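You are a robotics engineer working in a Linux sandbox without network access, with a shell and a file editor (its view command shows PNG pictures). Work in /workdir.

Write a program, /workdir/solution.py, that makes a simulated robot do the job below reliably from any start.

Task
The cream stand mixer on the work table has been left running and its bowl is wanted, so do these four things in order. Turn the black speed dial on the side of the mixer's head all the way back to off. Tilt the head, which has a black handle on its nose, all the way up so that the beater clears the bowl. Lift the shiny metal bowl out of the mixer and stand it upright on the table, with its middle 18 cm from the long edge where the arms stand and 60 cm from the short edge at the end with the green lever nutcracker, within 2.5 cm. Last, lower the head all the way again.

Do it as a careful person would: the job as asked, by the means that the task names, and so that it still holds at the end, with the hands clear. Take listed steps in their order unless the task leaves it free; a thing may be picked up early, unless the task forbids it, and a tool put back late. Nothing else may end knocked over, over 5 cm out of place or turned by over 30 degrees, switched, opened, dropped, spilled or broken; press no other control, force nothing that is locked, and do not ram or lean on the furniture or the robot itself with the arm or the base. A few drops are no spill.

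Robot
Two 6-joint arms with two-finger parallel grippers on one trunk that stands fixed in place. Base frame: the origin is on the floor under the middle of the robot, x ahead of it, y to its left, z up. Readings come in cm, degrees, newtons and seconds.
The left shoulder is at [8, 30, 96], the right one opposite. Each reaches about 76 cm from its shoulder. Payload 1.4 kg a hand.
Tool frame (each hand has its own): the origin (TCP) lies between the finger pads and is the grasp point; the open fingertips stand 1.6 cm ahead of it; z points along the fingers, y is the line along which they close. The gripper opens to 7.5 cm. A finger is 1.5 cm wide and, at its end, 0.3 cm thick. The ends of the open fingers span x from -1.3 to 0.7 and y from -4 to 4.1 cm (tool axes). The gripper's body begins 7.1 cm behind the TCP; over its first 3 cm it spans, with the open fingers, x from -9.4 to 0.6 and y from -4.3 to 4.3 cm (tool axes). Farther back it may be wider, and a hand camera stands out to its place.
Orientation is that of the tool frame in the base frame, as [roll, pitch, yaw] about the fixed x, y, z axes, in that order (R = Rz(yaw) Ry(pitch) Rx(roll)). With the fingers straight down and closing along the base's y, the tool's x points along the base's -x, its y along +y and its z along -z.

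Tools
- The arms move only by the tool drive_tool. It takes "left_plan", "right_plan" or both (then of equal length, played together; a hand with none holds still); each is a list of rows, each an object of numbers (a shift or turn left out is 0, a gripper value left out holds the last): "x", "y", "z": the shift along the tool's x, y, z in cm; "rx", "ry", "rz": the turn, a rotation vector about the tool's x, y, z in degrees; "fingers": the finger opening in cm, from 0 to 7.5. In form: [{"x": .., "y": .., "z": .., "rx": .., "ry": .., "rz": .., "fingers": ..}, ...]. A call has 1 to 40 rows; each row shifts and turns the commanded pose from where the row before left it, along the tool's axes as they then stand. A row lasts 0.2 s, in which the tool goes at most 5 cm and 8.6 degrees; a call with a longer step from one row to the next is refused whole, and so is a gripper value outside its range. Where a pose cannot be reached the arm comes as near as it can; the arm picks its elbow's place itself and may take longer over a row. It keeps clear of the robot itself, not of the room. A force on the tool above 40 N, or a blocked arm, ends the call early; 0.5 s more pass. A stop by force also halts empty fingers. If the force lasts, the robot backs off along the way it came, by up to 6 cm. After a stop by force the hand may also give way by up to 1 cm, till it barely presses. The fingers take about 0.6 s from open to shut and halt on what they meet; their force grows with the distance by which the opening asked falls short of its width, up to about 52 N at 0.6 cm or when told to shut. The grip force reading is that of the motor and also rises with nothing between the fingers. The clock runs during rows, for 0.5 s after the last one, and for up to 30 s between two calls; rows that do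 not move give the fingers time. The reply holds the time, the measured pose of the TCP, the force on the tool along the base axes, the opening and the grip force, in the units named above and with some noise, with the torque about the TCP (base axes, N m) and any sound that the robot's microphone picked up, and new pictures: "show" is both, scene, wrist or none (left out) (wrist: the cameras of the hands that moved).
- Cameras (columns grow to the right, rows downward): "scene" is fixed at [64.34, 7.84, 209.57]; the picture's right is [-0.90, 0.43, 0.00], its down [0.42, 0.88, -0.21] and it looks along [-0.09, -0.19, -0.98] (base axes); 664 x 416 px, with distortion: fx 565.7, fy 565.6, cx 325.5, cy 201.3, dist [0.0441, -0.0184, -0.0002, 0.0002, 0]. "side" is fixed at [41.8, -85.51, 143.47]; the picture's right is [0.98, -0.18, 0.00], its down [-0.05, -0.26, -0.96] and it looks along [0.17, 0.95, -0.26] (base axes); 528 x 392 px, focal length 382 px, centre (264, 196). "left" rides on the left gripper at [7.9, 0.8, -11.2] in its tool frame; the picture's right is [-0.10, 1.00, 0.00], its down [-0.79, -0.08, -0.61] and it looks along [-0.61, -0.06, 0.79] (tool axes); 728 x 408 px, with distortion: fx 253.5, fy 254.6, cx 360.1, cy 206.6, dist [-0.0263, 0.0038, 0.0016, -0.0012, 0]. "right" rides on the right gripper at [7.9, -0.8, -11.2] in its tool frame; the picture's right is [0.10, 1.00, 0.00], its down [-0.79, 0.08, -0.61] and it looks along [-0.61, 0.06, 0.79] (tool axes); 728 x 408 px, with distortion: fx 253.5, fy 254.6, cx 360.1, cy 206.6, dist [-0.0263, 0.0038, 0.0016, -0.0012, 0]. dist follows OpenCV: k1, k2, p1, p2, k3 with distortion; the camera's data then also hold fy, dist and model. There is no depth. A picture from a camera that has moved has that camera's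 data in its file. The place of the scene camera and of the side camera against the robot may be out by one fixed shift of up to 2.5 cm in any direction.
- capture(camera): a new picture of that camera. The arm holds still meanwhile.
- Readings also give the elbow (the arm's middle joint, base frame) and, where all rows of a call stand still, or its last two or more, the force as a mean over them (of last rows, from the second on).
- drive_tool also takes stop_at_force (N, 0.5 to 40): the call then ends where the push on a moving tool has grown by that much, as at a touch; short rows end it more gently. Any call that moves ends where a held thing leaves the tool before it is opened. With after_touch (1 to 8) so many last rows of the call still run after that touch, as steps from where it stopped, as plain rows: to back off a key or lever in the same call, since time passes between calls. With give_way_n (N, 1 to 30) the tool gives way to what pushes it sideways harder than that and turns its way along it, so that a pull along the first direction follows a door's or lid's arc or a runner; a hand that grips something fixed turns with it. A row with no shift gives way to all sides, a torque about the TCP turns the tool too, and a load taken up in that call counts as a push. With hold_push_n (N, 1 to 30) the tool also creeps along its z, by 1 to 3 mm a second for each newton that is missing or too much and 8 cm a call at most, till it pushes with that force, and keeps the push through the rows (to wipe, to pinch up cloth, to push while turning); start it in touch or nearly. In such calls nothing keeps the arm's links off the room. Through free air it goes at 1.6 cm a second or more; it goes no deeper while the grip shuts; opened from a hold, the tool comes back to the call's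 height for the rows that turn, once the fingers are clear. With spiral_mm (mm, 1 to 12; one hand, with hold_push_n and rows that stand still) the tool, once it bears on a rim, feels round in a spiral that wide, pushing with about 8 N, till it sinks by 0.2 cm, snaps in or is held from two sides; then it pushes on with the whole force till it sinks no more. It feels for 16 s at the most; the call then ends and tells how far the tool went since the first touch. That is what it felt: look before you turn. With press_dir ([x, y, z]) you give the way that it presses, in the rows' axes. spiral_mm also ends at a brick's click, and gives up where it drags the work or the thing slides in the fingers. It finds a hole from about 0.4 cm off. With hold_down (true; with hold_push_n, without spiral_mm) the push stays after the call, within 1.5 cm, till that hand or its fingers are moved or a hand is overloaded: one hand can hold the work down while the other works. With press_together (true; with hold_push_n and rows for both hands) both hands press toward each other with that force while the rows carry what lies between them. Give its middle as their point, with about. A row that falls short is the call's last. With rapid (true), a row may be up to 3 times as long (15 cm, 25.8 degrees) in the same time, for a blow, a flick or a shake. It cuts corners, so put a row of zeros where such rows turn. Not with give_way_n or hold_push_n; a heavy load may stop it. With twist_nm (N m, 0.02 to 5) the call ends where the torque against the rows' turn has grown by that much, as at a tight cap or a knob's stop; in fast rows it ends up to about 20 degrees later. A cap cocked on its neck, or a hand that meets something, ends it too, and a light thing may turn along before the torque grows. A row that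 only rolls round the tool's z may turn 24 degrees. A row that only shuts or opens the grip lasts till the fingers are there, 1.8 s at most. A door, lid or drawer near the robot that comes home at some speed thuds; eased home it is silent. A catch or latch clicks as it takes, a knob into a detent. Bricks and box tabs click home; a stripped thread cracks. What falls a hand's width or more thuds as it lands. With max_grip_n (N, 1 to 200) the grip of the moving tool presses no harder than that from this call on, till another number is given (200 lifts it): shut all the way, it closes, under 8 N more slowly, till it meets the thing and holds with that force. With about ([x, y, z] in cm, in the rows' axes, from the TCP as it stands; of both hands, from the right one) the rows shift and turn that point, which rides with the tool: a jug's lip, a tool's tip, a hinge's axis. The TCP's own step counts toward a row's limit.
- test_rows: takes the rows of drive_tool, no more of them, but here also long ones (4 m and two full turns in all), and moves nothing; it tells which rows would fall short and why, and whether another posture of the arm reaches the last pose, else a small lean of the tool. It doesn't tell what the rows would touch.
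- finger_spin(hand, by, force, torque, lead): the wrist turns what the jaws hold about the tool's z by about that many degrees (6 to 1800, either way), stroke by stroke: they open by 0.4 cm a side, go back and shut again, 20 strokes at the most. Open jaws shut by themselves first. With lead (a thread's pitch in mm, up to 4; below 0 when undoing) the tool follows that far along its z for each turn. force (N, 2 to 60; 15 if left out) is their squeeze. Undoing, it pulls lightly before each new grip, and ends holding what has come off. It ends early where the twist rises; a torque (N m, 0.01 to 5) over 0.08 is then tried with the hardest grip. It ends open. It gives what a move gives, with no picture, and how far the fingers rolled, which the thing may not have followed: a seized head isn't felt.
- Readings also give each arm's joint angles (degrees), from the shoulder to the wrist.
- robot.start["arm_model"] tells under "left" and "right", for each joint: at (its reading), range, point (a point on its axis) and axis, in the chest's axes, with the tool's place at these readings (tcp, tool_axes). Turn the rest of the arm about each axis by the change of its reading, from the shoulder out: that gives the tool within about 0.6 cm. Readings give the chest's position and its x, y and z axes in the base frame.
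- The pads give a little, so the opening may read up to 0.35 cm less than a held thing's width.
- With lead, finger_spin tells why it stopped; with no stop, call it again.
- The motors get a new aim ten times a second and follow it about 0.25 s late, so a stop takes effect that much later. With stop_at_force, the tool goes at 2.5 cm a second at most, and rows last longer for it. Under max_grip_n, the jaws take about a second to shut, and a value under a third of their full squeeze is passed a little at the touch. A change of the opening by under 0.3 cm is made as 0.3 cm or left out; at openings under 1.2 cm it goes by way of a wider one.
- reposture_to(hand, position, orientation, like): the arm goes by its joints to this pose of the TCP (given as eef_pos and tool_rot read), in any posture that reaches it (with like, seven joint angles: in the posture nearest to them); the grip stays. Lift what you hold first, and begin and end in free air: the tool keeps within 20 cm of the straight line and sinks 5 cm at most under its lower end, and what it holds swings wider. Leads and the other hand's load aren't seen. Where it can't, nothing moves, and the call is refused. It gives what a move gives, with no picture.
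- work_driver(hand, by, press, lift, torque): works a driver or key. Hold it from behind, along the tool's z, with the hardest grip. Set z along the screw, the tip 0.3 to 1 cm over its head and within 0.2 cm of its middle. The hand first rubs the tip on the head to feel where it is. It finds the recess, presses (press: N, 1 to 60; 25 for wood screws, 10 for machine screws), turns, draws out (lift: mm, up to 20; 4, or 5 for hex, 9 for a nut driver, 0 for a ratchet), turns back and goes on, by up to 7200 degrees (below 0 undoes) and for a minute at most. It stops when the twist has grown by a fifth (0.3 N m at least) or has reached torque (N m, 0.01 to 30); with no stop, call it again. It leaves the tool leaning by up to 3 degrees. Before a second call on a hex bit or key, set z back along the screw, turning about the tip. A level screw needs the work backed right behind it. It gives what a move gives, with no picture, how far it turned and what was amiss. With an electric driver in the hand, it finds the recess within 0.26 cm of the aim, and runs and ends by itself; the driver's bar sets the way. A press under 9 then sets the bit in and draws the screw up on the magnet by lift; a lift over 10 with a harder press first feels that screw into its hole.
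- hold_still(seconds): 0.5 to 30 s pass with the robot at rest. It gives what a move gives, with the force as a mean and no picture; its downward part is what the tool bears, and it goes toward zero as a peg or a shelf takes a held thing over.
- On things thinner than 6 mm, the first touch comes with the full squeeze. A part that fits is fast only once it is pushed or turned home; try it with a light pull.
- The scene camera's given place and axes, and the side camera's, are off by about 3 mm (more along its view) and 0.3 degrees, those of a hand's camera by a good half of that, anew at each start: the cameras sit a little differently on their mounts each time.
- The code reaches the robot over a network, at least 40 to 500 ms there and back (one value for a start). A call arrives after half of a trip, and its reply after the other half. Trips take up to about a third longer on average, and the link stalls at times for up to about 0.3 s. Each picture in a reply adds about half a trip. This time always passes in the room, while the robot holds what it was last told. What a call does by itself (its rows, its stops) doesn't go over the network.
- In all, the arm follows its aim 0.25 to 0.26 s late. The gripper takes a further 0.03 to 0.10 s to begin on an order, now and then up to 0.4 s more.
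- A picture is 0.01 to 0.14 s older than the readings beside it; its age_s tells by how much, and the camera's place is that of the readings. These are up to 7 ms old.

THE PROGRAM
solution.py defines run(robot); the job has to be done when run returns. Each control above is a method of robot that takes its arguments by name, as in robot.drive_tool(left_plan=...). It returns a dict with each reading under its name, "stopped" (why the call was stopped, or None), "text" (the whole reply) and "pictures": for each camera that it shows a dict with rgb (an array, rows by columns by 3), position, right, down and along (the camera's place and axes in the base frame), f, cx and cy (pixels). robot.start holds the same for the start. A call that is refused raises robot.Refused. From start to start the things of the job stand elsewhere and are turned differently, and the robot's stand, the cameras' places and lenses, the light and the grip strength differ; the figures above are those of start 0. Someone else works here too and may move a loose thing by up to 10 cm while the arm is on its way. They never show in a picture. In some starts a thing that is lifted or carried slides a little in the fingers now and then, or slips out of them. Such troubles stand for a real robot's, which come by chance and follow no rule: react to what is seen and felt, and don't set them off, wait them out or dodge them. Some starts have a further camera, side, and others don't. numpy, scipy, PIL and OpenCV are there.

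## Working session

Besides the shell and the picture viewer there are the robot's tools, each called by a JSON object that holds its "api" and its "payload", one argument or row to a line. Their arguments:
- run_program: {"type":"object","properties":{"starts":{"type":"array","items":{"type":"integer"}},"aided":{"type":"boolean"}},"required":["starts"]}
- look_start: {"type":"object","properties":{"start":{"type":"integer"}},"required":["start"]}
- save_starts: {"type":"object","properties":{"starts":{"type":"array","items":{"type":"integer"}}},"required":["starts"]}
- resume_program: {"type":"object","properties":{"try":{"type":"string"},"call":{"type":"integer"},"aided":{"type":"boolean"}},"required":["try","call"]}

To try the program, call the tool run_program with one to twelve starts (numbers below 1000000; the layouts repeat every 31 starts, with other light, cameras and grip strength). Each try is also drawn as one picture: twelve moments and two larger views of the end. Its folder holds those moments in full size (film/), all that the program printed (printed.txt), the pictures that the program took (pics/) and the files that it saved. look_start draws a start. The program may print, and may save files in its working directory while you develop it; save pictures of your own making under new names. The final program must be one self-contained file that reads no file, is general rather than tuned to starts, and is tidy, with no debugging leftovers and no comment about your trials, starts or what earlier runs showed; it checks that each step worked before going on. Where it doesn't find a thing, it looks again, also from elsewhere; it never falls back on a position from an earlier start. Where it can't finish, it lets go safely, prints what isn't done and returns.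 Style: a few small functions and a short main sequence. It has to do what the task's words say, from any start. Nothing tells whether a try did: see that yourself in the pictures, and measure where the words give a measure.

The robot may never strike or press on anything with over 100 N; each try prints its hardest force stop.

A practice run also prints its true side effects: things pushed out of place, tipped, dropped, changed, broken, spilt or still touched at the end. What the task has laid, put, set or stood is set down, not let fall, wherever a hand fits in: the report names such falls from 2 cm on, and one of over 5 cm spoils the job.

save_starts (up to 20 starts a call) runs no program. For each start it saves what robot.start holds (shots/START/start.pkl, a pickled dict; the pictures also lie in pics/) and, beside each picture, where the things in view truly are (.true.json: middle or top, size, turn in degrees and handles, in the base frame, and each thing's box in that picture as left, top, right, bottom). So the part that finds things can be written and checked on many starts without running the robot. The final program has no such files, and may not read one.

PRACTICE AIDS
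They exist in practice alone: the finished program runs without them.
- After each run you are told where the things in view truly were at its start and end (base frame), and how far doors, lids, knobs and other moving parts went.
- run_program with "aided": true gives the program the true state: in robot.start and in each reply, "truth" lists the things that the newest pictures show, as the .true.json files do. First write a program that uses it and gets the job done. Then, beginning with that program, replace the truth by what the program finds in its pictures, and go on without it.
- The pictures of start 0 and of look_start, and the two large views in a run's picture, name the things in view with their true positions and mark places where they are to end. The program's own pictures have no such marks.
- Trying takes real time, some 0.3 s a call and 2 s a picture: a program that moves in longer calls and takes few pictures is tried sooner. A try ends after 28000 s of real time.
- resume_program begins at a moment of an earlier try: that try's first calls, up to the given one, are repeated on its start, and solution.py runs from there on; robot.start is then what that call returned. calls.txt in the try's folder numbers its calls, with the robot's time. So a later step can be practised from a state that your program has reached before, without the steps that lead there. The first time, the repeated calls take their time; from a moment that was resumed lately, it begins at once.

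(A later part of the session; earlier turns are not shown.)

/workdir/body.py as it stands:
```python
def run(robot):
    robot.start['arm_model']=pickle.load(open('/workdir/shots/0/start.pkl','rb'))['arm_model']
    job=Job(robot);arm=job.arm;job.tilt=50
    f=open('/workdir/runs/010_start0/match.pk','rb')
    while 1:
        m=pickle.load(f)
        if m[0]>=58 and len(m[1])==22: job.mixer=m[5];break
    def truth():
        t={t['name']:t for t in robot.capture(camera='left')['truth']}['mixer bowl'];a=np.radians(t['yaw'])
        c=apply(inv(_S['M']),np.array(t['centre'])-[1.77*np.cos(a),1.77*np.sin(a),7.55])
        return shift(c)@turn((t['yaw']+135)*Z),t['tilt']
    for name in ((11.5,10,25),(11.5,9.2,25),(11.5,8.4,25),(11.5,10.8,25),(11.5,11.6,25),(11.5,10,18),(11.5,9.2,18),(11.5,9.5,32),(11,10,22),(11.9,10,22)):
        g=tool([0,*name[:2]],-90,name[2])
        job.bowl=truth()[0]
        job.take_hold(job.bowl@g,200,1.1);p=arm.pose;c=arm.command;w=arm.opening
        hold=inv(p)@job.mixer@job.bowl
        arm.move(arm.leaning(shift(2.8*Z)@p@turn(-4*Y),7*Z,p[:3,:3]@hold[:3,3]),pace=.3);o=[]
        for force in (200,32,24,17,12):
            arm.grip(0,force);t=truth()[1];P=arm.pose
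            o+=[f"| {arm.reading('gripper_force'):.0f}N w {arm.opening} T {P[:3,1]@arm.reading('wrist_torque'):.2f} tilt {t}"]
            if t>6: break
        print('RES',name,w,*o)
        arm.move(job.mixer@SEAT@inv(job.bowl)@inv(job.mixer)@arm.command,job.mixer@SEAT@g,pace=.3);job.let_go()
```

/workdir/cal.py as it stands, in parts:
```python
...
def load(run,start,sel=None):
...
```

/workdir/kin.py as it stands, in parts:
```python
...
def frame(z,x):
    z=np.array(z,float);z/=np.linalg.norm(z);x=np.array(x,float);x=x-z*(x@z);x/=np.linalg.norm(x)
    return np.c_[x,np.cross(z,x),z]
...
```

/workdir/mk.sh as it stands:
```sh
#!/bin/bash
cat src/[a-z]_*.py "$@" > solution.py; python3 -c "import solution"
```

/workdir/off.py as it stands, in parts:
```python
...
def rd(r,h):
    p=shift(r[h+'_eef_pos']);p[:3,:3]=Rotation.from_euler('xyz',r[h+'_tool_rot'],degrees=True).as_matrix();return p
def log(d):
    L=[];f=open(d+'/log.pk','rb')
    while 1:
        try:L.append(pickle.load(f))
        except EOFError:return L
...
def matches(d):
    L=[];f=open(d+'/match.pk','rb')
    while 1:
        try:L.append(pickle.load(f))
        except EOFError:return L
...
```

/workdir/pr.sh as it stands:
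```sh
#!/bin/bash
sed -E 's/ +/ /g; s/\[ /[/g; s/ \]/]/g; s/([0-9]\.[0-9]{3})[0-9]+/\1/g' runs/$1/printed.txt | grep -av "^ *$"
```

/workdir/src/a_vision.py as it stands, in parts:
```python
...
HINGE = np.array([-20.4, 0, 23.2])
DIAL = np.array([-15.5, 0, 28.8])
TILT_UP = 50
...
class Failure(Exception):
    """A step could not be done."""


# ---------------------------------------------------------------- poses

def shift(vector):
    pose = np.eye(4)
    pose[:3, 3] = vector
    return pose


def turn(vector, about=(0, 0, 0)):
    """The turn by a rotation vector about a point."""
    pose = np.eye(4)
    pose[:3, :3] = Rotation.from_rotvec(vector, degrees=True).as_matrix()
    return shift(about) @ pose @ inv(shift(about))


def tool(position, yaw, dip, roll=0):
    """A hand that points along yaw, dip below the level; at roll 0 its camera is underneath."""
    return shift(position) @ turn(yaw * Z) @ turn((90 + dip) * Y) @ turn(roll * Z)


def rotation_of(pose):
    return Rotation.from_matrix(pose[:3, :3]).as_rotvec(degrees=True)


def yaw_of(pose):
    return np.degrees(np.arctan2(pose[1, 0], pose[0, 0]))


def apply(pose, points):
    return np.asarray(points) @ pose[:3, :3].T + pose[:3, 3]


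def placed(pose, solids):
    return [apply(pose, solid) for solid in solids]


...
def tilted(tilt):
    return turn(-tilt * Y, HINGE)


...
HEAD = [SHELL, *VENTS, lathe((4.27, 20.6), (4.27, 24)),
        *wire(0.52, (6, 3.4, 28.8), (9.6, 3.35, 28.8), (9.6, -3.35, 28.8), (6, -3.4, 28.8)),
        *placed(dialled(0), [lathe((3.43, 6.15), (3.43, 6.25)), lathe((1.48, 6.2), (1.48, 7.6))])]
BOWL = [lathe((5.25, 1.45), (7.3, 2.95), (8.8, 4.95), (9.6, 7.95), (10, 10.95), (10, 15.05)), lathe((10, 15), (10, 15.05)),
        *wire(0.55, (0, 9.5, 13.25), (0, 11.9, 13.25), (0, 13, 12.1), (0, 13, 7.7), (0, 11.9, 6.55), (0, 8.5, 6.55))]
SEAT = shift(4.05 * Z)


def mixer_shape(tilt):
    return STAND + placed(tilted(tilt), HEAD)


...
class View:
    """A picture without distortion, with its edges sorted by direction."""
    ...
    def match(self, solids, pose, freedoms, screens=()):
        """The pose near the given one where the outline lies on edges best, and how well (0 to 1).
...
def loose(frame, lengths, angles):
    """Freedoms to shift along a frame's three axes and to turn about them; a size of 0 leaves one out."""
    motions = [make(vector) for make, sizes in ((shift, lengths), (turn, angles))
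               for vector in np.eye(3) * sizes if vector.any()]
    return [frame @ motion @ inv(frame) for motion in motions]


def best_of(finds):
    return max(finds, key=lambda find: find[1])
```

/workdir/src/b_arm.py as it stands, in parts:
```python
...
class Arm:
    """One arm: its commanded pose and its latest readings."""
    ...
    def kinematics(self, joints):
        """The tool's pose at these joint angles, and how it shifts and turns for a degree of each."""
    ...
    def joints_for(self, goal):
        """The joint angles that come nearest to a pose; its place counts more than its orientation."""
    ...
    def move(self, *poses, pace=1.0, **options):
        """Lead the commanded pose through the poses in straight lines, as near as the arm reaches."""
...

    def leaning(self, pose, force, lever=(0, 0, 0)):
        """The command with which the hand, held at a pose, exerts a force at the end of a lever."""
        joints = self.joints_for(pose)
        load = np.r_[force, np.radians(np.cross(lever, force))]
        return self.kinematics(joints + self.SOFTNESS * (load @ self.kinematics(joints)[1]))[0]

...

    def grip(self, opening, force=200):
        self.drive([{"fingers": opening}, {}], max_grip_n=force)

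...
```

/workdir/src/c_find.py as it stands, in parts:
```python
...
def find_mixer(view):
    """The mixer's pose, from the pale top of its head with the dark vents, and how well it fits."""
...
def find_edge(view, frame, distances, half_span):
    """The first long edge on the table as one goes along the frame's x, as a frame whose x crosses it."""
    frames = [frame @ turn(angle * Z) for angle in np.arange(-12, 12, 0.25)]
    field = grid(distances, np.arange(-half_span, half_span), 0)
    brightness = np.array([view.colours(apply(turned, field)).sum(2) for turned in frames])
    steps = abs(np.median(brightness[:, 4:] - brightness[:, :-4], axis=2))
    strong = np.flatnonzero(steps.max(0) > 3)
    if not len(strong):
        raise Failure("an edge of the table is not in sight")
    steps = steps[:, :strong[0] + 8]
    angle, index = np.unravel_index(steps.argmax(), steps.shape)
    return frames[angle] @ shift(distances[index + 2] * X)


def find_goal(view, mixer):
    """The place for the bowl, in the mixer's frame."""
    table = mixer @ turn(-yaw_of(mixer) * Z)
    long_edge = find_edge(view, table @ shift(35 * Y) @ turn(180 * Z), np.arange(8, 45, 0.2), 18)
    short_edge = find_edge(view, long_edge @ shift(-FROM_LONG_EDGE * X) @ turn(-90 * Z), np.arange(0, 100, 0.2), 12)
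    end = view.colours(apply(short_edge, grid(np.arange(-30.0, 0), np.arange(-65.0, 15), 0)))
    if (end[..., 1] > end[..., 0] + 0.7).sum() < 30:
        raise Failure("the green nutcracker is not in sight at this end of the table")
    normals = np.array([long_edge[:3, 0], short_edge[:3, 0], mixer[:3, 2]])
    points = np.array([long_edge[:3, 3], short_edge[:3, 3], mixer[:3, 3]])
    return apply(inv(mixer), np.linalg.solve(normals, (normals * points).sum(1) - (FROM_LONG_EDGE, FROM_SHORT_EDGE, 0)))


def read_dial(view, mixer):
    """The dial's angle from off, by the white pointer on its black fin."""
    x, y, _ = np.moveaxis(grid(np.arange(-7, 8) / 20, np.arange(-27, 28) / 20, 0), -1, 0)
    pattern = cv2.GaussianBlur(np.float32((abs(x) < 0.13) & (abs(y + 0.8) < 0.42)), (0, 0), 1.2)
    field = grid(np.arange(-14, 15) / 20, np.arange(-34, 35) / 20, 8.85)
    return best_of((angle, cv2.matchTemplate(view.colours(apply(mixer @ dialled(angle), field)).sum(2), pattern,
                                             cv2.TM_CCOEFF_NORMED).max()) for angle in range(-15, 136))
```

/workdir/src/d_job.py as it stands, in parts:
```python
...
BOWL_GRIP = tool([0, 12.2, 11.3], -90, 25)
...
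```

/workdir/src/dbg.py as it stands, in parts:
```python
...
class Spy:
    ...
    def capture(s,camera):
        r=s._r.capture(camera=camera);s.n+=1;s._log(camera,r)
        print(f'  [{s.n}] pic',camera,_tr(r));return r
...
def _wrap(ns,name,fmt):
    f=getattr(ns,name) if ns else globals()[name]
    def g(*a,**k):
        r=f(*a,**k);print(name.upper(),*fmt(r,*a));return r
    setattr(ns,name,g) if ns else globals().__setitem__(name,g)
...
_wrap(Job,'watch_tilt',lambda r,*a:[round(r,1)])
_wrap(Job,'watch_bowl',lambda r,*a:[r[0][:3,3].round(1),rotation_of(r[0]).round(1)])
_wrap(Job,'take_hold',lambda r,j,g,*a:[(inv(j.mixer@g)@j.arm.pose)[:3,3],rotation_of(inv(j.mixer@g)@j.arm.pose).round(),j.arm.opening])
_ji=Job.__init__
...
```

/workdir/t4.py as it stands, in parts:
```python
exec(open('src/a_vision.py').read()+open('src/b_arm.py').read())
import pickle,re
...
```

```bash
cd /workdir && ./pr.sh 010_start21 | sed -n '/STEP stand/,/STEP lower/p' | cut -c1-170 | tail -34; ./pr.sh 011_start21 | grep -av match | cut -c1-170 | head -50
```

```text
 match 7 [61.7 -22.6 83.6] d [-2.4 -1.6 -5.4] [-7.9 10.5 -0.1] fit 0.247
WATCH_BOWL [0.5 0.9 4.9] [6.3 1.3 2.1]
 [71] r 107 at [56.4 -30.3 100.1] err [-0.5 0.1 -3.9] [1 8 -2] F [9 0 -4] w 0.96 q [-15 19 108 -14 35 -18] 
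 [72] pic left head 50.0; bowl [-0.4 1.1 4.9] yaw -1.0 tilt 10
 match 7 [61.1 -23.6 83.6] d [-1.9 -0.9 -1.8] [-3.9 7.3 1.] fit 0.266
WATCH_BOWL [0.1 2.1 4.9] [8.3 -1.9 0.1]
 [73] r 112 at [55.1 -20.1 102.8] err [-0. -0.6 -3.4] [-1 6 -1] F [4 -1 -4] w 0.96 q [-1 13 124 -45 49 -6] 
 [74] pic left head 50.0; bowl [4.1 -2.4 5.8] yaw -10.0 tilt 32
 match 7 [64. -12.2 89.2] d [1.6 0.1 2.5] [6.6 -9.6 -1.7] fit 0.058
WATCH_BOWL [6.7 -7.9 10.4] [-14.5 5.6 -1.2]
 [75] r 116 at [58.6 -7.6 104.] err [-0.3 -0.6 -2.2] [-2 3 -1] F [-5 -2 -2] w 0.96 q [16 23 109 -41 62 -3] 
 [76] pic left head 50.0; bowl [10.8 -10.4 5.2] yaw -13.0 tilt 49
 match 7 [65.4 2.1 86.2] d [0.5 1.1 1.8] [3.8 -2. 0.6] fit 0.066
WATCH_BOWL [16. -18.6 7.2] [-8.2 -0.2 3.]
 [77] r 121 at [60.5 7.4 102.] err [-0.3 -1. -3.4] [-3 4 -1] F [-9 -8 -2] w 0.96 q [32 40 82 -27 79 -2] 
 [78] pic left head 50.0; bowl [20.5 -20.3 2.7] yaw -13.0 tilt 58
 match 7 [63.7 13.2 78.4] d [-0.9 -1.6 0.5] [-3.9 4.4 -0.5] fit 0.065
WATCH_BOWL [25.2 -25. -0.8] [6. -0.7 1.2]
 [79] r 125 at [61.3 8.2 102.4] err [-0.4 -1. -5.7] [-5 7 -1] F [-7 -6 -5] w 0.96 q [32 42 75 -18 79 -2] 
 [80] pic left head 50.0; bowl [20.7 -20.7 2.8] yaw -13.0 tilt 62
 match 7 [64. 12.1 77.7] d [-0.9 -3. 0.4] [-7.8 3.2 1.] fit 0.07
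WATCH_BOWL [24.2 -24.4 -1.5] [11. 2.7 2.2]
 [81] r 128 at [61.2 8.2 102.4] err [0. -0.5 -6.2] [-5 8 -1] F [7 3 0] w 0.96 q [32 42 78 -25 80 -2] 
 [82] pic left head 50.0; bowl [20.7 -20.9 2.8] yaw -13.0 tilt 60
 match 7 [63.9 12.2 77.7] d [-1.5 -3.3 -0.3] [-9.9 6.7 0.7] fit 0.078
WATCH_BOWL [24.3 -24.4 -1.5] [11.8 2.3 1.8]
 [83] r 130 at [61.2 8.2 102.1] err [-0. -0.1 -0.3] [0 0 0] F [4 2 3] w 0.96 q [32 42 79 -25 80 -2] 
 [84] r 132 at [61.2 8.1 102.] err [-0.1 -0.1 -0.5] [0 0 0] F [1 1 0] w 5.52 q [32 42 79 -25 80 -2] 
 [85] r 133 at [53.9 1.5 102.2] err [0. 0. -1.] [-1 1 0] F [5 4 -1] w 5.52 q [30 22 109 -34 78 -2] 
 [86] pic left head 50.0; bowl [26.6 -6.3 -0.5] yaw -44.0 tilt 44
 match 7 [61.8 14.3 79.2] d [-3.7 -1.2 -0.] [0.1 -0.4 25.8] fit 0.059
WATCH_BOWL [27.3 -24.3 0.] [0. -0. 27.1]
 [87] r 136 at [47.1 1.5 109.1] err [0.2 0. -0.1] [0 0 0] F [4 2 0] w 5.52 q [35 4 115 -25 83 -2] 
STEP lower the head
start head 50.0; goal [25.39 -26.66 0.]
 [1] pic left head 50.0
 [2] r 94 at [49. -37.1 99.] err [0.2 -0.1 -0.6] [1 1 0] F [3 -4 -1] w 5.56 q [-26 16 99 32 32 -48] 
 [3] pic right head 50.0
 [4] r 97 at [52.9 -33.5 97.2] err [0.1 -0.3 0.2] [0 0 0] F [-2 0 1] w 5.56 q [-19 19 101 18 36 -38] 
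 [5] pic right head 50.0
 [6] r 100 at [53.7 -32.4 96.] err [0.2 -0.3 0.2] [0 0 0] F [-1 -1 2] w 5.56 q [-17 21 102 13 38 -35] 
 [7] r 101 at [56. -30.1 94.6] err [-0.1 -0.2 -0.1] [0 0 0] F [-4 0 1] w 5.56 q [-13 25 100 7 40 -31] 
 [8] pic right head 50.0
 [9] r 104 at [56.1 -30. 94.5] err [0.2 -0.3 -0.8] [0 1 0] F [9 -4 0] w 5.56 q [-13 25 101 6 41 -30] 
 [10] r 104 at [56. -30. 95.] err [0.2 -0.4 -0.9] [0 1 0] F [5 -2 0] w 5.56 q [-13 24 101 6 41 -30] 
 [11] r 106 at [56. -29.9 95.1] err [0.2 -0.3 -0.9] [0 1 0] F [3 -1 0] w 0.86 q [-13 24 101 6 41 -30] 
TAKE_HOLD [0.05 -0.03 -0.03] [0. 0. 0.] 0.86
 [12] r 108 at [56.7 -29.6 99.] err [-0.6 -0.2 -4.5] [0 8 -2] F [-3 2 -6] w 0.96 q [-13 21 101 2 38 -27] 
 [13] r 109 at [56.7 -29.6 99.] err [-0.6 -0.2 -4.5] [0 8 -2] F [1 1 -6] w 0.94 q [-13 21 101 2 38 -27] 
 [14] pic left head 50.0; bowl [0. 0.1 4.7] yaw 1.0 tilt 6
RES A 200 0.94 57.0 T 0.31 pitch -5.9 tilt 6
 [15] r 110 at [56.8 -29.6 99.1] err [-0.5 -0.2 -4.3] [0 8 -2] F [2 0 -5] w 0.96 q [-13 21 101 2 38 -27] 
 [16] pic left head 50.0; bowl [-0. -0. 4.7] yaw 1.0 tilt 7
RES A 40 0.96 35.6 T 0.35 pitch -6.1 tilt 7
 [17] r 112 at [56.7 -29.8 98.4] err [0.9 -0.2 2.5] [0 -4 1] F [0 -2 3] w 0.96 q [-13 21 100 4 39 -30] 
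 [18] r 113 at [56.8 -29.8 98.5] err [0.1 -0. 0.1] [0 0 0] F [-5 2 -2] w 0.96 q [-13 22 100 4 39 -30] 
 [19] r 114 at [56.8 -30. 98.3] err [0.1 -0.1 -0.1] [0 0 0] F [-1 0 1] w 5.52 q [-13 22 100 4 39 -30] 
 [20] r 116 at [50.2 -36.2 101.] err [0.3 -0. -1.1] [0 2 0] F [0 2 -2] w 5.52 q [-24 13 102 23 31 -44] 
 [21] pic left head 50.0
 [22] r 117 at [49.4 -37. 99.7] err [0.1 0.3 -0.1] [0 0 0] F [-5 6 -2] w 5.52 q [-26 16 98 32 32 -48] 
 [23] pic right head 50.0
 [24] r 120 at [53. -34. 97.1] err [0. -0.2 0.1] [0 0 0] F [-1 -2 2] w 5.52 q [-19 20 99 20 36 -39] 
 [25] pic right head 50.0
 [26] r 123 at [54. -32.6 96.] err [0.1 -0.2 0.2] [0 0 0] F [-1 0 1] w 5.52 q [-17 22 100 15 37 -37] 
 [27] r 124 at [56.2 -30.3 94.4] err [-0.2 -0.1 -0.3] [0 1 0] F [-6 0 0] w 5.52 q [-13 26 99 9 40 -32] 
 [28] r 125 at [56.5 -30.2 94.6] err [0.2 -0.2 -0.6] [0 1 0] F [2 -2 0] w 5.52 q [-13 26 99 8 40 -31] 
 [29] pic right head 50.0
 [30] r 128 at [56.4 -30.2 94.6] err [0.2 -0.2 -0.8] [0 1 0] F [2 -2 0] w 5.52 q [-13 26 99 8 40 -32] 
 [31] r 129 at [56.2 -30.1 94.8] err [0.3 -0.3 -1.1] [0 1 0] F [4 -3 -1] w 5.52 q [-13 25 99 8 40 -32] 
 [32] r 129 at [56.3 -30. 95.2] err [0.3 -0.3 -1.] [0 1 0] F [4 -1 0] w 5.52 q [-13 25 99 8 40 -32] 
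 [33] r 131 at [56.2 -30. 95.2] err [0.3 -0.3 -1.] [0 1 0] F [2 -2 0] w 0.88 q [-13 25 99 8 40 -32] 
TAKE_HOLD [-0.08 0.03 0.01] [-0. -0. -0.] 0.88
 [34] r 133 at [56.3 -30.1 96.5] err [-1.2 -0.6 -7.1] [0 14 -4] F [2 0 -9] w 0.88 q [-13 24 99 7 39 -29] 
 [35] r 134 at [56.3 -30.1 96.4] err [-1.2 -0.6 -7.1] [0 14 -4] F [0 0 -10] w 0.88 q [-13 24 99 7 39 -29] 
 [36] pic left head 50.0; bowl [-0.1 0.1 5.] yaw 0.0 tilt 2
RES A 200 0.88 57.2 T 0.74 pitch -1.9 tilt 2
 [37] r 135 at [56.4 -30.1 96.6] err [-1.2 -0.6 -6.9] [0 13 -4] F [3 -1 -8] w 0.88 q [-14 24 99 6 39 -28] 
 [38] pic left head 50.0; bowl [-0.2 -0. 5.2] yaw 0.0 tilt 2
RES A 40 0.88 35.4 T 0.74 pitch -2.0 tilt 2
 [39] r 136 at [56.6 -30.1 96.8] err [-0.9 -0.7 -6.7] [0 13 -4] F [4 0 -6] w 0.9 q [-14 24 99 6 39 -28] 
 [40] pic left head 50.0; bowl [-0.5 -0.1 5.5] yaw 0.0 tilt 1
RES A 30 0.9 28.6 T 0.76 pitch -2.6 tilt 1
 [41] r 137 at [56.5 -30. 96.9] err [-1. -0.6 -6.6] [0 12 -4] F [3 1 -8] w 0.92 q [-14 24 99 6 38 -28] 
 [42] pic left head 50.0; bowl [-0.2 0.3 4.5] yaw 1.0 tilt 6
```

```bash
cd /workdir && cat > t14.py <<'E'
from off import *
A=[];B=[];C=[]
for d in ('009_start2','010_start0','010_start8','010_start21','010_start5'):
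    L=log('runs/'+d);M=matches('runs/'+d)
    sc=[e for e in L if e[1]=='scene' and e[0]>0]
    ov=[m for m in M if m[0]==sc[1][0]][0][5]
    prev=None;print(d)
    for e in L:
        if e[1]!='right' or not e[0]: continue
        m=[m for m in M if m[0]==e[0]]
        if not m or m[0][6]<.17: continue
        mix=m[0][5];p=rd(e[3],'right');h=inv(mix)@p
        off=p[:3,3]-apply(ov,h[:3,3]);r=rotation_of(mix@inv(ov))
        if prev:
            a=apply(prev[0],h[:3,3])-p[:3,3];b=prev[1]-off
            A.append(norm(a));B.append(norm(b));C.append(norm(p[:3,3]-prev[2]))
            print(e[0],h[:3,3].round(),'moved',round(C[-1]),'old',a.round(1),'new',b.round(1),'off',off.round(1),'rot',r.round(1))
        prev=(mix,off,p[:3,3])
A,B,C=map(np.array,(A,B,C))
print(A[C<8].mean(),B[C<8].mean(),A[C>8].mean(),B[C>8].mean())
E
python3 t14.py | tail -58
```

```text
Traceback (most recent call last):
  File "/workdir/t14.py", line 6, in <module>
    ov=[m for m in M if m[0]==sc[1][0]][0][5]
                              ~~^^^
IndexError: list index out of range
```

```bash
cd /workdir && sed -i "s/'009_start2',//" t14.py && python3 t14.py | tail -58
```

```text
63 [ 0. 17. 18.] moved 6 old [-0.   0.   0.1] new [ 0.1 -0.1  0.1] off [-0.7  0.6 -0.5] rot [2.1 2.4 0.4]
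66 [ 0. 12. 15.] moved 5 old [-0.2  0.   0.1] new [-0.1 -0.1  0.1] off [-0.6  0.7 -0.6] rot [2.2 2.3 0.2]
93 [ 3. 21. 39.] moved 25 old [ 0.3 -0.4  0.2] new [-0.6  0.6  0.1] off [ 0.   0.1 -0.7] rot [1.5 1.9 2. ]
95 [-4. 14. 47.] moved 13 old [ 0.3 -0.7 -0.7] new [ 0.  -0.9 -0.4] off [-0.   1.  -0.3] rot [-0.   3.4  1.2]
97 [-4.  8. 49.] moved 6 old [0.3 0.3 0.2] new [0.2 0.2 0.4] off [-0.3  0.8 -0.7] rot [1.6 1.6 0.9]
100 [-5.  3. 50.] moved 5 old [0.2 0.4 0. ] new [0.2 0.3 0.1] off [-0.5  0.5 -0.8] rot [1.5 1.4 1.8]
010_start8
11 [-16.  16.  29.] moved 7 old [ 0.4 -0.2  0. ] new [ 0.4 -0.3  0.1] off [ 2.1  0.6 -1.3] rot [-1.9 -0.9 -0.1]
13 [-15.  19.  28.] moved 3 old [-0.1  0.4 -0. ] new [-0.1  0.4 -0.1] off [ 2.2  0.2 -1.2] rot [-2.1 -0.8 -0.2]
15 [-16.  13.  29.] moved 6 old [-0.1 -0.2 -0. ] new [-0.1 -0.2  0.1] off [ 2.3  0.4 -1.3] rot [-2.1 -1.   0. ]
18 [-16.   8.  28.] moved 5 old [ 0.6 -0.4 -0.7] new [ 0.6 -0.3 -0.6] off [ 1.7  0.7 -0.7] rot [-2.3 -1.5  0.3]
29 [-15.  16.  29.] moved 8 old [-0.4  0.1  0.6] new [-0.4  0.1  0.6] off [ 2.1  0.6 -1.2] rot [-1.9 -0.9 -0.3]
33 [ 3. 21. 28.] moved 18 old [-0.2  0.4 -0.3] new [-0.3  0.4  0.3] off [ 2.4  0.2 -1.5] rot [-2.5  0.1  0.9]
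35 [10. 14. 26.] moved 10 old [ 0.  -0.1 -0.4] new [ 0.2  0.  -0. ] off [ 2.2  0.2 -1.5] rot [-1.9 -0.5 -0.5]
37 [10.  8. 28.] moved 6 old [ 0.1  0.1 -0.2] new [ 0.1  0.  -0.1] off [ 2.1  0.1 -1.4] rot [-2.2 -0.3 -0.2]
40 [10.  4. 29.] moved 5 old [-0.  -0.2 -0.2] new [-0.  -0.2 -0.1] off [ 2.2  0.3 -1.4] rot [-2.3 -0.  -1.1]
64 [-0. 23. 21.] moved 23 old [-0.  -0.4  0.9] new [ 0.4 -0.2  0.1] off [ 1.8  0.5 -1.4] rot [-1.9  0.2  1.4]
66 [ 0. 17. 18.] moved 7 old [-0.1 -0.   0. ] new [0.  0.  0.2] off [ 1.8  0.5 -1.6] rot [-1.8 -0.4  1.4]
69 [ 0. 12. 15.] moved 5 old [-0.2 -0.  -0. ] new [-0.1 -0.   0. ] off [ 1.9  0.6 -1.6] rot [-1.8 -0.6  1.3]
94 [ 4. 21. 39.] moved 25 old [-0.8  1.  -0. ] new [-0.6  0.4 -0. ] off [ 2.5  0.2 -1.6] rot [-2.5 -0.5 -0. ]
96 [-3. 14. 48.] moved 14 old [ 0.   0.2 -0.1] new [ 0.1 -0.2 -0.2] off [ 2.4  0.4 -1.5] rot [-2.6  0.1 -0.8]
98 [-4.  8. 49.] moved 6 old [0.3 0.3 0. ] new [0.3 0.3 0.2] off [ 2.1  0.1 -1.6] rot [-2.4 -0.6  0. ]
104 [-6.  3. 49.] moved 5 old [ 0.4 -0.  -0.3] new [ 0.4 -0.  -0.3] off [ 1.7  0.1 -1.3] rot [-2.7 -1.6 -0.2]
010_start21
11 [-16.  16.  28.] moved 6 old [ 0.  -0.3  0. ] new [-0.  -0.2  0. ] off [ 0.1  1.2 -1.3] rot [ 2.5  2.1 -1.2]
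13 [-15.  19.  29.] moved 3 old [-0.1  0.3 -0. ] new [-0.1  0.3 -0.1] off [ 0.1  0.9 -1.2] rot [ 2.3  2.2 -1.1]
15 [-16.  14.  29.] moved 5 old [ 0.  -0.4 -0. ] new [-0.1 -0.3 -0. ] off [ 0.2  1.1 -1.2] rot [ 2.2  2.2 -1. ]
18 [-16.   8.  29.] moved 5 old [ 0.3 -0.5 -0. ] new [ 0.3 -0.4 -0. ] off [-0.1  1.5 -1.2] rot [ 2.3  1.8 -1.1]
28 [-15.  16.  29.] moved 8 old [-0.3  0.5  0.1] new [-0.2  0.4  0.1] off [ 0.1  1.1 -1.3] rot [ 2.6  2.2 -1.1]
32 [ 3. 20. 30.] moved 18 old [0.1 0.8 1.1] new [-0.2  0.6  0.1] off [ 0.3  0.5 -1.4] rot [ 2.8  2.1 -0.1]
34 [ 9. 14. 27.] moved 10 old [0.2 0.1 0.3] new [ 0.3 -0.1 -0.1] off [ 0.   0.6 -1.2] rot [ 3.3  2.3 -0.1]
36 [10.  8. 28.] moved 5 old [ 0.  -0.2 -0. ] new [ 0.  -0.2 -0.1] off [ 0.   0.8 -1.2] rot [ 3.2  2.8 -0.1]
39 [ 9.  3. 29.] moved 5 old [ 0.1 -0.1  0. ] new [0.1 0.  0. ] off [-0.   0.7 -1.2] rot [3.4 2.3 0.6]
61 [-0. 22. 20.] moved 23 old [ 0.  -0.  -0.5] new [ 0.2 -0.5  0.4] off [-0.2  1.3 -1.6] rot [ 1.2  3.  -1.9]
63 [-0. 17. 18.] moved 6 old [ 0.  -0.1 -0.1] new [-0.  -0.1  0. ] off [-0.2  1.3 -1.6] rot [ 1.4  2.6 -2.4]
66 [ 0. 12. 15.] moved 5 old [-0.1 -0.  -0.1] new [-0.1  0.  -0.1] off [-0.1  1.3 -1.5] rot [ 1.6  2.2 -2.4]
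91 [ 3. 21. 38.] moved 25 old [ 0.1  0.1 -0.1] new [-0.6  0.4 -0.3] off [ 0.5  0.9 -1.2] rot [ 1.6  1.7 -1.9]
93 [-4. 15. 47.] moved 13 old [ 0.2 -0.9 -0.2] new [-0.1 -0.4  0.1] off [ 0.5  1.3 -1.3] rot [ 4.7  0.7 -0.4]
95 [-4.  8. 49.] moved 6 old [0.4 0.1 0.1] new [ 0.4  0.2 -0.2] off [ 0.2  1.  -1.1] rot [ 3.7  1.5 -0.3]
98 [-5.  3. 50.] moved 5 old [0.2 0.  0.1] new [0.2 0.1 0.1] off [-0.   0.9 -1.2] rot [ 4.   0.9 -0.7]
010_start5
11 [-15.  16.  29.] moved 6 old [0.1 0.1 0.1] new [0.1 0.1 0.1] off [ 0.3  0.9 -1.5] rot [ 1.3  0.9 -0.8]
13 [-15.  19.  28.] moved 3 old [-0.2  0.2 -0.2] new [-0.1  0.2 -0.2] off [ 0.4  0.7 -1.3] rot [ 1.   0.9 -0.6]
15 [-16.  14.  29.] moved 5 old [ 0.1 -0.3 -0.1] new [ 0.1 -0.3 -0. ] off [ 0.4  1.  -1.3] rot [ 1.1  0.5 -0. ]
18 [-16.   8.  29.] moved 5 old [ 0.2 -0.3  0. ] new [ 0.2 -0.3 -0. ] off [ 0.1  1.3 -1.2] rot [1.2 0.3 0.1]
29 [-15.  16.  29.] moved 8 old [-0.1  0.4  0.2] new [-0.1  0.4  0.2] off [ 0.2  0.9 -1.5] rot [ 1.2  1.1 -0.9]
33 [ 4. 20. 29.] moved 19 old [-0.2  0.5  0.3] new [-0.4  0.3 -0.2] off [ 0.6  0.6 -1.2] rot [ 1.5  1.5 -0.7]
35 [ 9. 14. 26.] moved 9 old [ 0.1 -0.1  0.2] new [ 0.1 -0.2  0. ] off [ 0.5  0.8 -1.2] rot [1.8 1.5 0.4]
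37 [ 9.  8. 28.] moved 6 old [ 0.3  0.4 -0. ] new [ 0.3  0.4 -0.1] off [ 0.3  0.4 -1.2] rot [2.1 1.5 1.2]
40 [10.  3. 29.] moved 5 old [-0.3  0.1 -0.1] new [-0.2  0.1 -0.1] off [ 0.5  0.3 -1. ] rot [ 2.   2.  -0.4]
62 [-0. 23. 20.] moved 23 old [-0.3 -0.4 -0.2] new [ 0.1 -0.8  0.3] off [ 0.4  1.1 -1.3] rot [ 1.4  0.8 -0.9]
64 [-0. 17. 17.] moved 6 old [ 0.1 -0.1 -0. ] new [ 0.  -0.1 -0. ] off [ 0.3  1.2 -1.3] rot [ 1.5  0.7 -1.1]
67 [ 0. 12. 15.] moved 5 old [ 0.1 -0.  -0. ] new [ 0.  -0.  -0.1] off [ 0.3  1.3 -1.2] rot [ 1.5  0.7 -1.2]
93 [ 4. 21. 39.] moved 25 old [-0.4  0.7  0.1] new [-0.6  1.1  0.1] off [ 0.9  0.1 -1.3] rot [1.5 0.6 0.2]
95 [-4. 14. 48.] moved 13 old [ 0.3 -0.7 -0.4] new [ 0.2 -0.5 -0.3] off [ 0.7  0.7 -1. ] rot [ 0.6  1.7 -0.8]
97 [-5.  8. 49.] moved 6 old [ 0.4 -0.1  0.1] new [0.3 0.  0.2] off [ 0.3  0.6 -1.3] rot [ 1.5  1.2 -0.6]
103 [-5.  3. 49.] moved 5 old [ 0.3  0.3 -0.1] new [ 0.3  0.3 -0.1] off [ 0.1  0.3 -1.1] rot [ 2.2  0.  -0.2]
0.3247305348922241 0.30002127865852796 0.73356221287764 0.6210327459655856
```

```bash
cd /workdir && ls runs/*/state.pk; cat > t15.py <<'E'
from off import *
import re
class R: start=pickle.load(open('shots/0/start.pkl','rb'))
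arm=Arm(R,'right')
for d in ('010_start0','010_start8','010_start5','009_start2'):
    txt=open(f'runs/{d}/printed.txt',errors='ignore').read();txt=txt[txt.index('STEP stand'):txt.index('STEP lower')];txt=txt[txt.rindex('\n  [',0,txt.index('TAKE_HOLD')):]
    print(d);prev=None
    for m in re.finditer(r'\[(\d+)\] r \d+ at \[(.*?)\] err \[(.*?)\] \[(.*?)\] F \[(.*?)\] w (\S+) q \[(.*?)\]',txt):
        n=m[1];at,e,r,F,w,q=[np.array(x.split(),float) for x in m.groups()[1:]]
        if w>2: break
        q=np.insert(q,2,0);arm.reply={'right_joint angles':q}
        p,J=arm.kinematics(q);c=turn(-r,p[:3,3])@p;c[:3,3]=p[:3,3]-e
        lead=arm.joints_for(c)-q
        lever=p[:3,:3]@inv(BOWL_GRIP)[:3,3]
        mod=arm.SOFTNESS*(np.r_[7*Z,np.radians(np.cross(lever,7*Z))]@J)
        if prev is not None: print(n,'dq',np.delete(q-prev,2),'extra',np.delete(lead-mod,2).round(1),'model',np.delete(mod,2).round(1))
        prev=q
E
python3 t15.py
```

```text
runs/011_start21/state.pk
runs/012_start0/state.pk
runs/013_start0/state.pk
010_start0
71 dq [ 0. -3.  1. -2. -1.  3.] extra [-0.3 -0.2 -0.2 -0.7 -0.4 -0.3] model [ 0.  -2.8 -2.4 -7.5 -3.1  0.2]
73 dq [-1.  0.  0.  0. -1.  1.] extra [-0.4 -0.1 -1.  -0.3 -0.5 -0.1] model [ 0.  -2.8 -2.4 -7.4 -3.2  0.2]
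75 dq [16. -2.  2. -6. 13.  8.] extra [ 0.3 -0.6  0.6 -0.8  1.2 -0.2] model [ 0.  -3.  -2.6 -9.  -1.9  0.2]
77 dq [ 13.  15. -19.  -1.  13.   7.] extra [-0.1  1.4 -0.5  1.  -0.2 -0.1] model [  0.   -3.6  -2.9 -10.3  -1.    0.2]
79 dq [ 1.  5.  2. -5.  1.  0.] extra [ 0.1  1.3  0.6 -0.1  0.1 -0.4] model [  0.   -3.6  -2.8 -10.1  -1.    0.2]
81 dq [0. 0. 0. 1. 0. 0.] extra [-0.   1.2  1.4 -0.9  0.1 -0.4] model [  0.   -3.6  -2.8 -10.   -1.1   0.2]
83 dq [ 0.  2.  4. -8.  0.  0.] extra [-0.1  1.9  1.3 -0.6 -0.2  0.1] model [  0.   -3.6  -2.7 -10.2  -1.    0.2]
85 dq [0. 0. 0. 1. 0. 0.] extra [-0.1  3.4  2.9  9.3  0.6  0.6] model [  0.   -3.6  -2.7 -10.1  -1.    0.2]
010_start8
72 dq [-1. -2.  1. -2. -2.  3.] extra [-0.1 -0.4 -0.6  0.7 -0.6 -0.7] model [ 0.  -3.  -2.3 -6.7 -3.8 -0. ]
74 dq [ 0. -1.  0. -2.  0.  1.] extra [-0.3 -0.   0.  -0.1 -1.1 -0.3] model [ 0.  -3.1 -2.4 -7.  -3.6 -0.1]
76 dq [ 14.  -6.  11. -12.  10.   9.] extra [ 0.   0.2 -0.2  0.2  0.4 -0.1] model [ 0.  -3.1 -2.6 -8.5 -2.4 -0.1]
78 dq [ 14.  13. -17.   0.  14.   7.] extra [ 0.2  1.9 -0.8  0.4  0.6 -0.2] model [ 0.  -3.6 -2.8 -9.8 -1.3 -0.1]
80 dq [ 15.  24. -35.   9.  14.   5.] extra [ 0.3  2.6 -1.2  0.4  0.8  0.1] model [  0.   -4.2  -3.  -10.5  -0.5  -0.2]
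82 dq [ 0.  2. -4.  3.  0.  1.] extra [ 0.   3.2 -3.2  2.4 -0.6  0.4] model [  0.   -4.2  -3.  -10.4  -0.5  -0.1]
84 dq [ 0.  0.  5. -5.  0.  0.] extra [ 0.1  1.8  1.4 -1.4 -0.3 -0.2] model [  0.   -4.1  -2.9 -10.4  -0.5  -0.1]
86 dq [0. 0. 0. 0. 0. 0.] extra [-0.1  3.9  3.7  8.5  0.4  0.3] model [  0.   -4.1  -2.9 -10.4  -0.5  -0.1]
010_start5
71 dq [ 0. -3.  1. -2.  0.  1.] extra [-0.1  0.  -0.4 -1.8 -0.3  0.5] model [  0.   -3.4  -2.8 -10.1  -0.9   0.1]
73 dq [ 2.  0. -6.  7.  0.  2.] extra [ 0.3 -0.2 -1.2  1.4  1.3  0.1] model [ 0.  -3.4 -2.8 -9.9 -1.   0.2]
75 dq [ 13.   8. -16.   6.  13.   5.] extra [ 0.1  1.8 -1.1  1.6  0.3 -0.1] model [  0.   -3.7  -3.  -10.5  -0.2   0.1]
77 dq [  4.  33. -48.  11.   4.   2.] extra [-0.   2.4 -1.   0.2 -0.1  0.2] model [  0.   -4.3  -3.  -11.   -0.    0.2]
79 dq [  0.  -4.  23. -19.  -1.   3.] extra [-0.4 -0.9  1.7 -1.7 -0.3  0. ] model [  0.   -4.2  -3.  -11.   -0.1   0.3]
81 dq [ 0. -1. -2.  2.  0. -1.] extra [-0.2  0.4 -3.2  2.7 -0.1 -0.6] model [  0.   -4.2  -3.1 -11.1  -0.1   0.3]
83 dq [ 0.  0.  1. -2.  0.  0.] extra [ 0.   0.4  0.9 -1.1  0.1 -0.6] model [  0.   -4.3  -3.1 -11.2  -0.1   0.3]
85 dq [ 0.  0.  2.  1.  0. -1.] extra [-0.   4.1  0.5 10.6  0.1 -0.3] model [  0.   -4.2  -3.  -10.9  -0.1   0.2]Traceback (most recent call last):
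  File "/workdir/t15.py", line 6, in <module>
    txt=open(f'runs/{d}/printed.txt',errors='ignore').read();txt=txt[txt.index('STEP stand'):txt.index('STEP lower')];txt=txt[txt.rindex('\n  [',0,txt.index('TAKE_HOLD')):]
                                                                     ~~~~~~~~~^^^^^^^^^^^^^^
ValueError: substring not found
```

```bash
cd /workdir && cp -r src tmp/src_v1 && python3 - <<'E'
s=open('src/b_arm.py').read()
old=s[s.index("    def leaning("):s.index("    def grip(")]
new='''    def sag(self, joints, force, lever=(0, 0, 0)):
        """How far the joints' commands must lead for the hand to exert a force at a point of the tool frame."""
        pose, slopes = self.kinematics(joints)
        return self.SOFTNESS * (np.r_[force, np.radians(np.cross(pose[:3, :3] @ lever, force))] @ slopes)

    def push(self, pose, force):
        """Go to a pose, or press toward it, with a force to spare."""
        joints = self.joints_for(pose)
        self.move(self.kinematics(joints + self.sag(joints, force))[0], pace=0.5)

    def settle(self, goal, tolerance, weight=0, lever=(0, 0, 0)):
        """Lead each joint past its goal by as much as its friction and a carried weight hold it back."""
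        wanted = self.joints_for(goal)
        sag, stiction = self.sag(wanted, weight * Z, lever), self.STICTION * (1 + weight / 4)
        for attempt in range(4):
            joints = self.joints_for(self.pose)
            lead, way = self.joints_for(self.command) - joints - sag, np.sign(wanted - joints)
            past = way * np.maximum(stiction, way * lead if attempt else 0)
            self.move(self.kinematics(wanted + sag + np.where(abs(wanted - joints) > 0.12, past, lead))[0], pace=0.35)
            if norm((self.pose - goal)[:3, 3]) < tolerance:
                return

'''
open('src/b_arm.py','w').write(s.replace(old,new))
E
cat > src/d_job.py <<'E'


# ---------------------------------------------------------------- the job

DIAL_GRIP = tool(DIAL + 8.1 * Y, -90, 0, -30) @ shift(0.3 * X)
HEAD_GRIP = tool([8.9, 2.4, 28.8], -90, -15, -90)
BOWL_GRIP = tool([0, 11.4, 10.2], -90, 23)  # so deep that the bowl's wall rests on the fingertips
LOOKOUTS = [tool([31, 44, 112], -7, 61), tool([28, 36, 110], -14, 60), tool([33, 50, 110], -20, 60)]
OPEN = 5.5
GOOD_FIT = 0.14
BOWL_WEIGHT = 6.6
ATTEMPTS = 5


class Job:
    """The right arm works while the left one holds its camera still on the mixer and the table.

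    No two cameras agree on where things are, so the mixer's pose is kept as the scene camera
    sees it and as the left hand's does, and all else is kept in the mixer's frame.
    """

    def __init__(self, robot):
        self.robot, self.arm, self.watcher = robot, Arm(robot, "right"), Arm(robot, "left")
        self.lookouts = cycle(LOOKOUTS)
        self.mixer = self.watched = self.goal = None
        self.offset = self.skew = np.zeros(3)  # by how much the working hand's readings are off
        self.tilt, self.bowl, self.close = 0, SEAT, False

    def aim(self, pose):
        """The reading at which the working hand truly has this pose."""
        pose = self.mixer @ pose
        return shift(self.offset) @ turn(self.skew, pose[:3, 3]) @ pose

    @property
    def hand(self):
        """The working hand's true pose."""
        pose = self.arm.pose
        return inv(self.mixer) @ shift(-self.offset) @ turn(-self.skew, pose[:3, 3]) @ pose

    def go(self, *poses, pace=1.0):
        self.arm.move(*map(self.aim, poses), pace=pace)

    def overview(self):
        return View(self.robot.capture(camera="scene")["pictures"]["scene"])

    def follow_mixer(self):
        """Allow for the mixer having been moved on the table."""
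        view, screens = self.overview(), placed(self.mixer @ self.bowl, BOWL)
        mixer, fit = best_of(view.match(mixer_shape(self.tilt), self.mixer, sliding(self.mixer, doubt, 2 * doubt), screens)
                             for doubt in (1, 6))
        if fit > GOOD_FIT:
            motion = inv(self.mixer) @ mixer
            self.mixer, self.watched, self.goal = mixer, self.watched @ motion, apply(inv(motion), self.goal)
            if self.bowl[2, 3] < 1:
                self.bowl = inv(motion) @ self.bowl

    def sight(self, doubt):
        """Learn from the working hand's camera by how much its readings are off."""
        reading, shape = self.arm.pose, mixer_shape(self.tilt) + placed(self.bowl, BOWL)
        for widening in (1, 2, 3):
            view = self.arm.view()
            seen, fit = view.match(shape, reading @ inv(self.hand), loose(view.pose, widening * doubt, 2 * widening * doubt))
            if fit > GOOD_FIT:
                hand = self.mixer @ inv(seen) @ reading
                self.offset, self.skew = (reading - hand)[:3, 3], rotation_of(reading @ inv(hand))
                return view
        raise Failure("the mixer is not where it was expected")

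    def watch_tilt(self, guess):
        hinge = self.watched @ shift(HINGE)
        head, fit = self.watcher.view().match(HEAD, self.watched @ tilted(guess), loose(hinge, 0.2, 20 * Y))
        self.tilt = np.clip(-rotation_of(inv(self.watched) @ head)[1], 0, TILT_UP)
        return self.tilt

    def watch_bowl(self):
        """Find the bowl standing upright, in the mixer or on the table, and tell how far it is from its place."""
        screens = placed(self.watched, mixer_shape(self.tilt))
        guesses = [self.watched @ shift((height - self.bowl[2, 3]) * Z) @ self.bowl for height in (0, SEAT[2, 3])]
        for doubt in (1, 4, 10):
            view = self.watcher.view()
            bowl, fit = best_of(view.match(BOWL, guess, sliding(guess, doubt, 6 + 3 * doubt), screens) for guess in guesses)
            if fit > GOOD_FIT:
                self.bowl = inv(self.watched) @ bowl
                return self.goal - apply(self.bowl, BOWL_MIDDLE)
        raise Failure("the bowl is not seen standing upright")

    def take_hold(self, grip, force, width):
        """Close in on a grip, looking again at each stop, and shut the fingers on it."""
        self.go(grip @ shift(-11 * Z))
        self.sight(1.2)
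        self.close = True
        for distance in (5, 2):
            self.arm.settle(self.aim(grip @ shift(-distance * Z)), 0.7)
            self.sight(0.5)
        self.arm.settle(self.aim(grip), 0.25)
        self.arm.grip(0, force)
        require(abs(self.arm.opening - width) < 0.45, "the fingers missed their hold")

    def let_go(self):
        """Relax, open and draw the hand back."""
        if self.close:
            self.arm.move(self.arm.pose, pace=0.5)
            self.arm.grip(OPEN)
            self.arm.move(self.arm.command @ shift(-10 * Z), pace=0.7)
            self.close = False


def survey(job):
    """Find the mixer, and the bowl's place from the table's edges."""
    job.watcher.grip(0)
    job.watcher.move(next(job.lookouts))
    job.arm.grip(OPEN)
    job.arm.move(tool([36, -38, 97], 0, 60))
    view = job.watcher.view()
    job.mixer, fit = find_mixer(job.overview())
    require(fit > GOOD_FIT, "the mixer is not in sight")
    job.watched, fit = best_of(view.match(mixer_shape(0) + placed(SEAT, BOWL), job.mixer, loose(view.pose, 1.5, 3))
                               for _ in range(3))
    require(fit > GOOD_FIT, "the left hand's camera does not see the mixer")
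    job.goal = find_goal(view, job.watched)


def dial_angle(job):
    """Read the dial, from another side if the first one does not show its pointer."""
    for distance, roll in ((16, -60), (14, -30), (18, -90)):
        job.go(tool(DIAL + distance * Y, -90, 0, roll))
        view = job.sight(1.2)
        angle, likeness = read_dial(view, job.arm.pose @ inv(job.hand))
        if likeness > 0.62:
            return angle
    raise Failure("the dial's pointer cannot be made out")


def switch_off(job):
    """Turn the dial past off in a light grip, so that the fingers slide on it at its stop."""
    job.follow_mixer()
    job.go(DIAL_GRIP @ shift(-13 * Z))
    job.sight(1.5)
    angle = dial_angle(job)
    if angle > 6:
        job.take_hold(DIAL_GRIP, 20, 3.1)
        job.go(*[turn(part * Y, DIAL) @ DIAL_GRIP for part in np.linspace(0, min(angle + 14, 80), 4)[1:]], pace=0.6)
        job.let_go()
        require(dial_angle(job) <= 6, "the dial is not at off")


def swing_head(job, goal, step=6):
    """Lead the held head round its hinge step by step, pushing harder where it sticks, until it is at its stop."""
    tilt, way, force = job.tilt, np.sign(goal - job.tilt), 4
    for _ in range(30):
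        before = job.hand[:3, 3]
        aim = tilted(tilt + way * step) @ HEAD_GRIP
        aim[:3, 3] = apply(tilted(way * step), before)
        onward = job.mixer[:3, :3] @ np.cross(aim[:3, 3] - HINGE, way * Y)
        job.arm.push(job.aim(aim), force * onward / norm(onward))
        require(job.arm.opening > 0.5, "the head's handle slipped from the fingers")
        a, b = ((place - HINGE) * (1, 0, 1) for place in (before, job.hand[:3, 3]))
        advance = np.degrees(np.arctan2(np.cross(b, a) @ Y * way, a @ b))
        tilt += way * advance
        halted = advance < step / 3 or "click" in job.arm.reply["text"]
        if halted and way * (goal - tilt) < 2 * step and abs(goal - job.watch_tilt(tilt)) < 1:
            return
        force += 0.55 * (step - advance)
        require(force < 32, "the head does not give way")
    raise Failure("the head does not come to its stop")


def tilt_head(job, goal):
    job.follow_mixer()
    if abs(job.watch_tilt(job.tilt) - goal) > 0.7:
        job.go(tool([3, 21, 29 + job.tilt / 5], -100, 0, job.tilt - 90))
        job.sight(1.2)
        job.take_hold(tilted(job.tilt) @ HEAD_GRIP, 30, 1.4)
        swing_head(job, goal)
        job.let_go()
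        require(abs(job.watch_tilt(goal) - goal) < 1.5, "the head is not at its stop")
    job.tilt = goal


def carry(job, place):
    """Bring the held bowl to a place; the hand is tipped up by as much as it droops."""
    job.bowl = shift(place - job.bowl[:3, 3]) @ job.bowl
    job.arm.settle(job.aim(job.bowl @ BOWL_GRIP @ turn(-4 * Y)), 1.2, BOWL_WEIGHT, apply(inv(BOWL_GRIP), 7 * Z))
    require(job.arm.opening > 0.4, "the bowl slipped from the fingers")
    return droop(job)


def droop(job):
    """The angle by which the bowl has turned down in the fingers."""
    hand = job.arm.pose
    bowl, fit = job.arm.view().match(BOWL, hand @ inv(BOWL_GRIP), loose(hand, (0.5, 0.15, 0.3), (2, 10, 2)))
    return rotation_of(inv(hand) @ bowl @ BOWL_GRIP)[1]


def set_down(job, height):
    """Let the bowl sink until the arm no longer bears it."""
    job.bowl = shift((height - job.bowl[2, 3]) * Z) @ job.bowl
    job.go(shift(-0.5 * Z) @ job.bowl @ BOWL_GRIP, pace=0.3)


def move_bowl(job):
    job.follow_mixer()
    miss = job.watch_bowl()
    if norm(miss) < 1.2:
        return
    job.go(tool([0, 24, 32], -90, 5, -30), job.bowl @ BOWL_GRIP @ shift(-14 * Z))
    job.take_hold(job.bowl @ BOWL_GRIP, 200, 0.85)
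    start = job.bowl[:3, 3]
    place = start + miss
    if carry(job, start + 2 * Z) > 8:
        set_down(job, start[2])
        raise Failure("the bowl turns in the fingers")
    if start[2] > 1:
        way = place / norm(place)
        carry(job, 11 * way + 2 * (X + Y) + 6 * Z)
        carry(job, min(23, norm(place)) * way + 5 * Z)
    for _ in range(3):
        carry(job, place + 1.5 * Z)
        set_down(job, 0)
        miss = job.watch_bowl()
        if norm(miss) < 0.7:
            break
        place = place + miss
    job.let_go()
    job.go(shift(5 * (X + Y) + 6 * Z) @ job.hand)
    require(norm(job.watch_bowl()) < 1.2, "the bowl is not at its place")


def attempt(job, step):
    """Try a step until it has worked, letting go after each mishap."""
    for _ in range(ATTEMPTS):
        try:
            job.let_go()
            step(job)
            return True
        except (Failure, job.robot.Refused) as trouble:
            print("Trouble:", trouble)
    return False


def run(robot):
    job = Job(robot)
    steps = [("find the mixer and the bowl's place", survey),
             ("turn the dial to off", switch_off),
             ("tilt the head up", lambda job: tilt_head(job, TILT_UP)),
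             ("stand the bowl on the table", move_bowl),
             ("lower the head", lambda job: tilt_head(job, 0)),
             ("check that the bowl is still in its place", move_bowl),
             ("take the hand away", lambda job: job.go(tool([6, 26, 32], -100, 0, -90)))]
    while steps and attempt(job, steps[0][1]):
        print("Done:", steps.pop(0)[0])
    if steps:
        attempt(job, Job.let_go)
        print("Not done:", "; ".join(name for name, _ in steps))
E
python3 - <<'E'
s=open('/workdir/src/a_vision.py').read()
s=s.replace('''    """A step could not be done."""
''','''    """A step could not be done."""


def require(condition, trouble):
    if not condition:
        raise Failure(trouble)
''')
s=s.replace("SEAT = shift(4.05 * Z)\n","BOWL_MIDDLE = 0.85 * Y  # halfway between its middle with and without its handle\nSEAT = shift(4.05 * Z)\n")
s=s.replace('''def best_of(''','''def sliding(frame, length, angle):
    """The freedoms of a thing that stands on a level top."""
    return loose(frame, length * (X + Y), angle * Z)


def best_of(''')
open('/workdir/src/a_vision.py','w').write(s)
s=open('/workdir/src/c_find.py').read()
s=s.replace('''    if not len(strong):
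        raise Failure("an edge of the table is not in sight")
''','''    require(len(strong), "an edge of the table is not in sight")
''').replace('''    if (end[..., 1] > end[..., 0] + 0.7).sum() < 30:
        raise Failure("the green nutcracker is not in sight at this end of the table")
''','''    require((end[..., 1] > end[..., 0] + 0.7).sum() >= 30, "the green nutcracker is not in sight at this end of the table")
''')
open('/workdir/src/c_find.py','w').write(s)
s=open('/workdir/src/dbg.py').read()
s=s.replace("_wrap(Job,'watch_bowl',lambda r,*a:[r[0][:3,3].round(1),rotation_of(r[0]).round(1)])","_wrap(Job,'watch_bowl',lambda r,j:[j.bowl[:3,3].round(1),round(yaw_of(j.bowl),1),'miss',r.round(1)])\n_wrap(None,'droop',lambda r,j:[round(r,1),'asked',j.bowl[:3,3].round(1),'felt',(j.hand@inv(BOWL_GRIP@turn(-4*Y)))[:3,3].round(1)])")
s=s.replace("[(inv(j.mixer@g)@j.arm.pose)[:3,3],rotation_of(inv(j.mixer@g)@j.arm.pose).round(),j.arm.opening]","[(inv(g)@j.hand)[:3,3],rotation_of(inv(g)@j.hand).round(),j.arm.opening,j.arm.reading('gripper_force')]")
open('/workdir/src/dbg.py','w').write(s)
E
./mk.sh src/dbg.py
```

```text
(no output)
```

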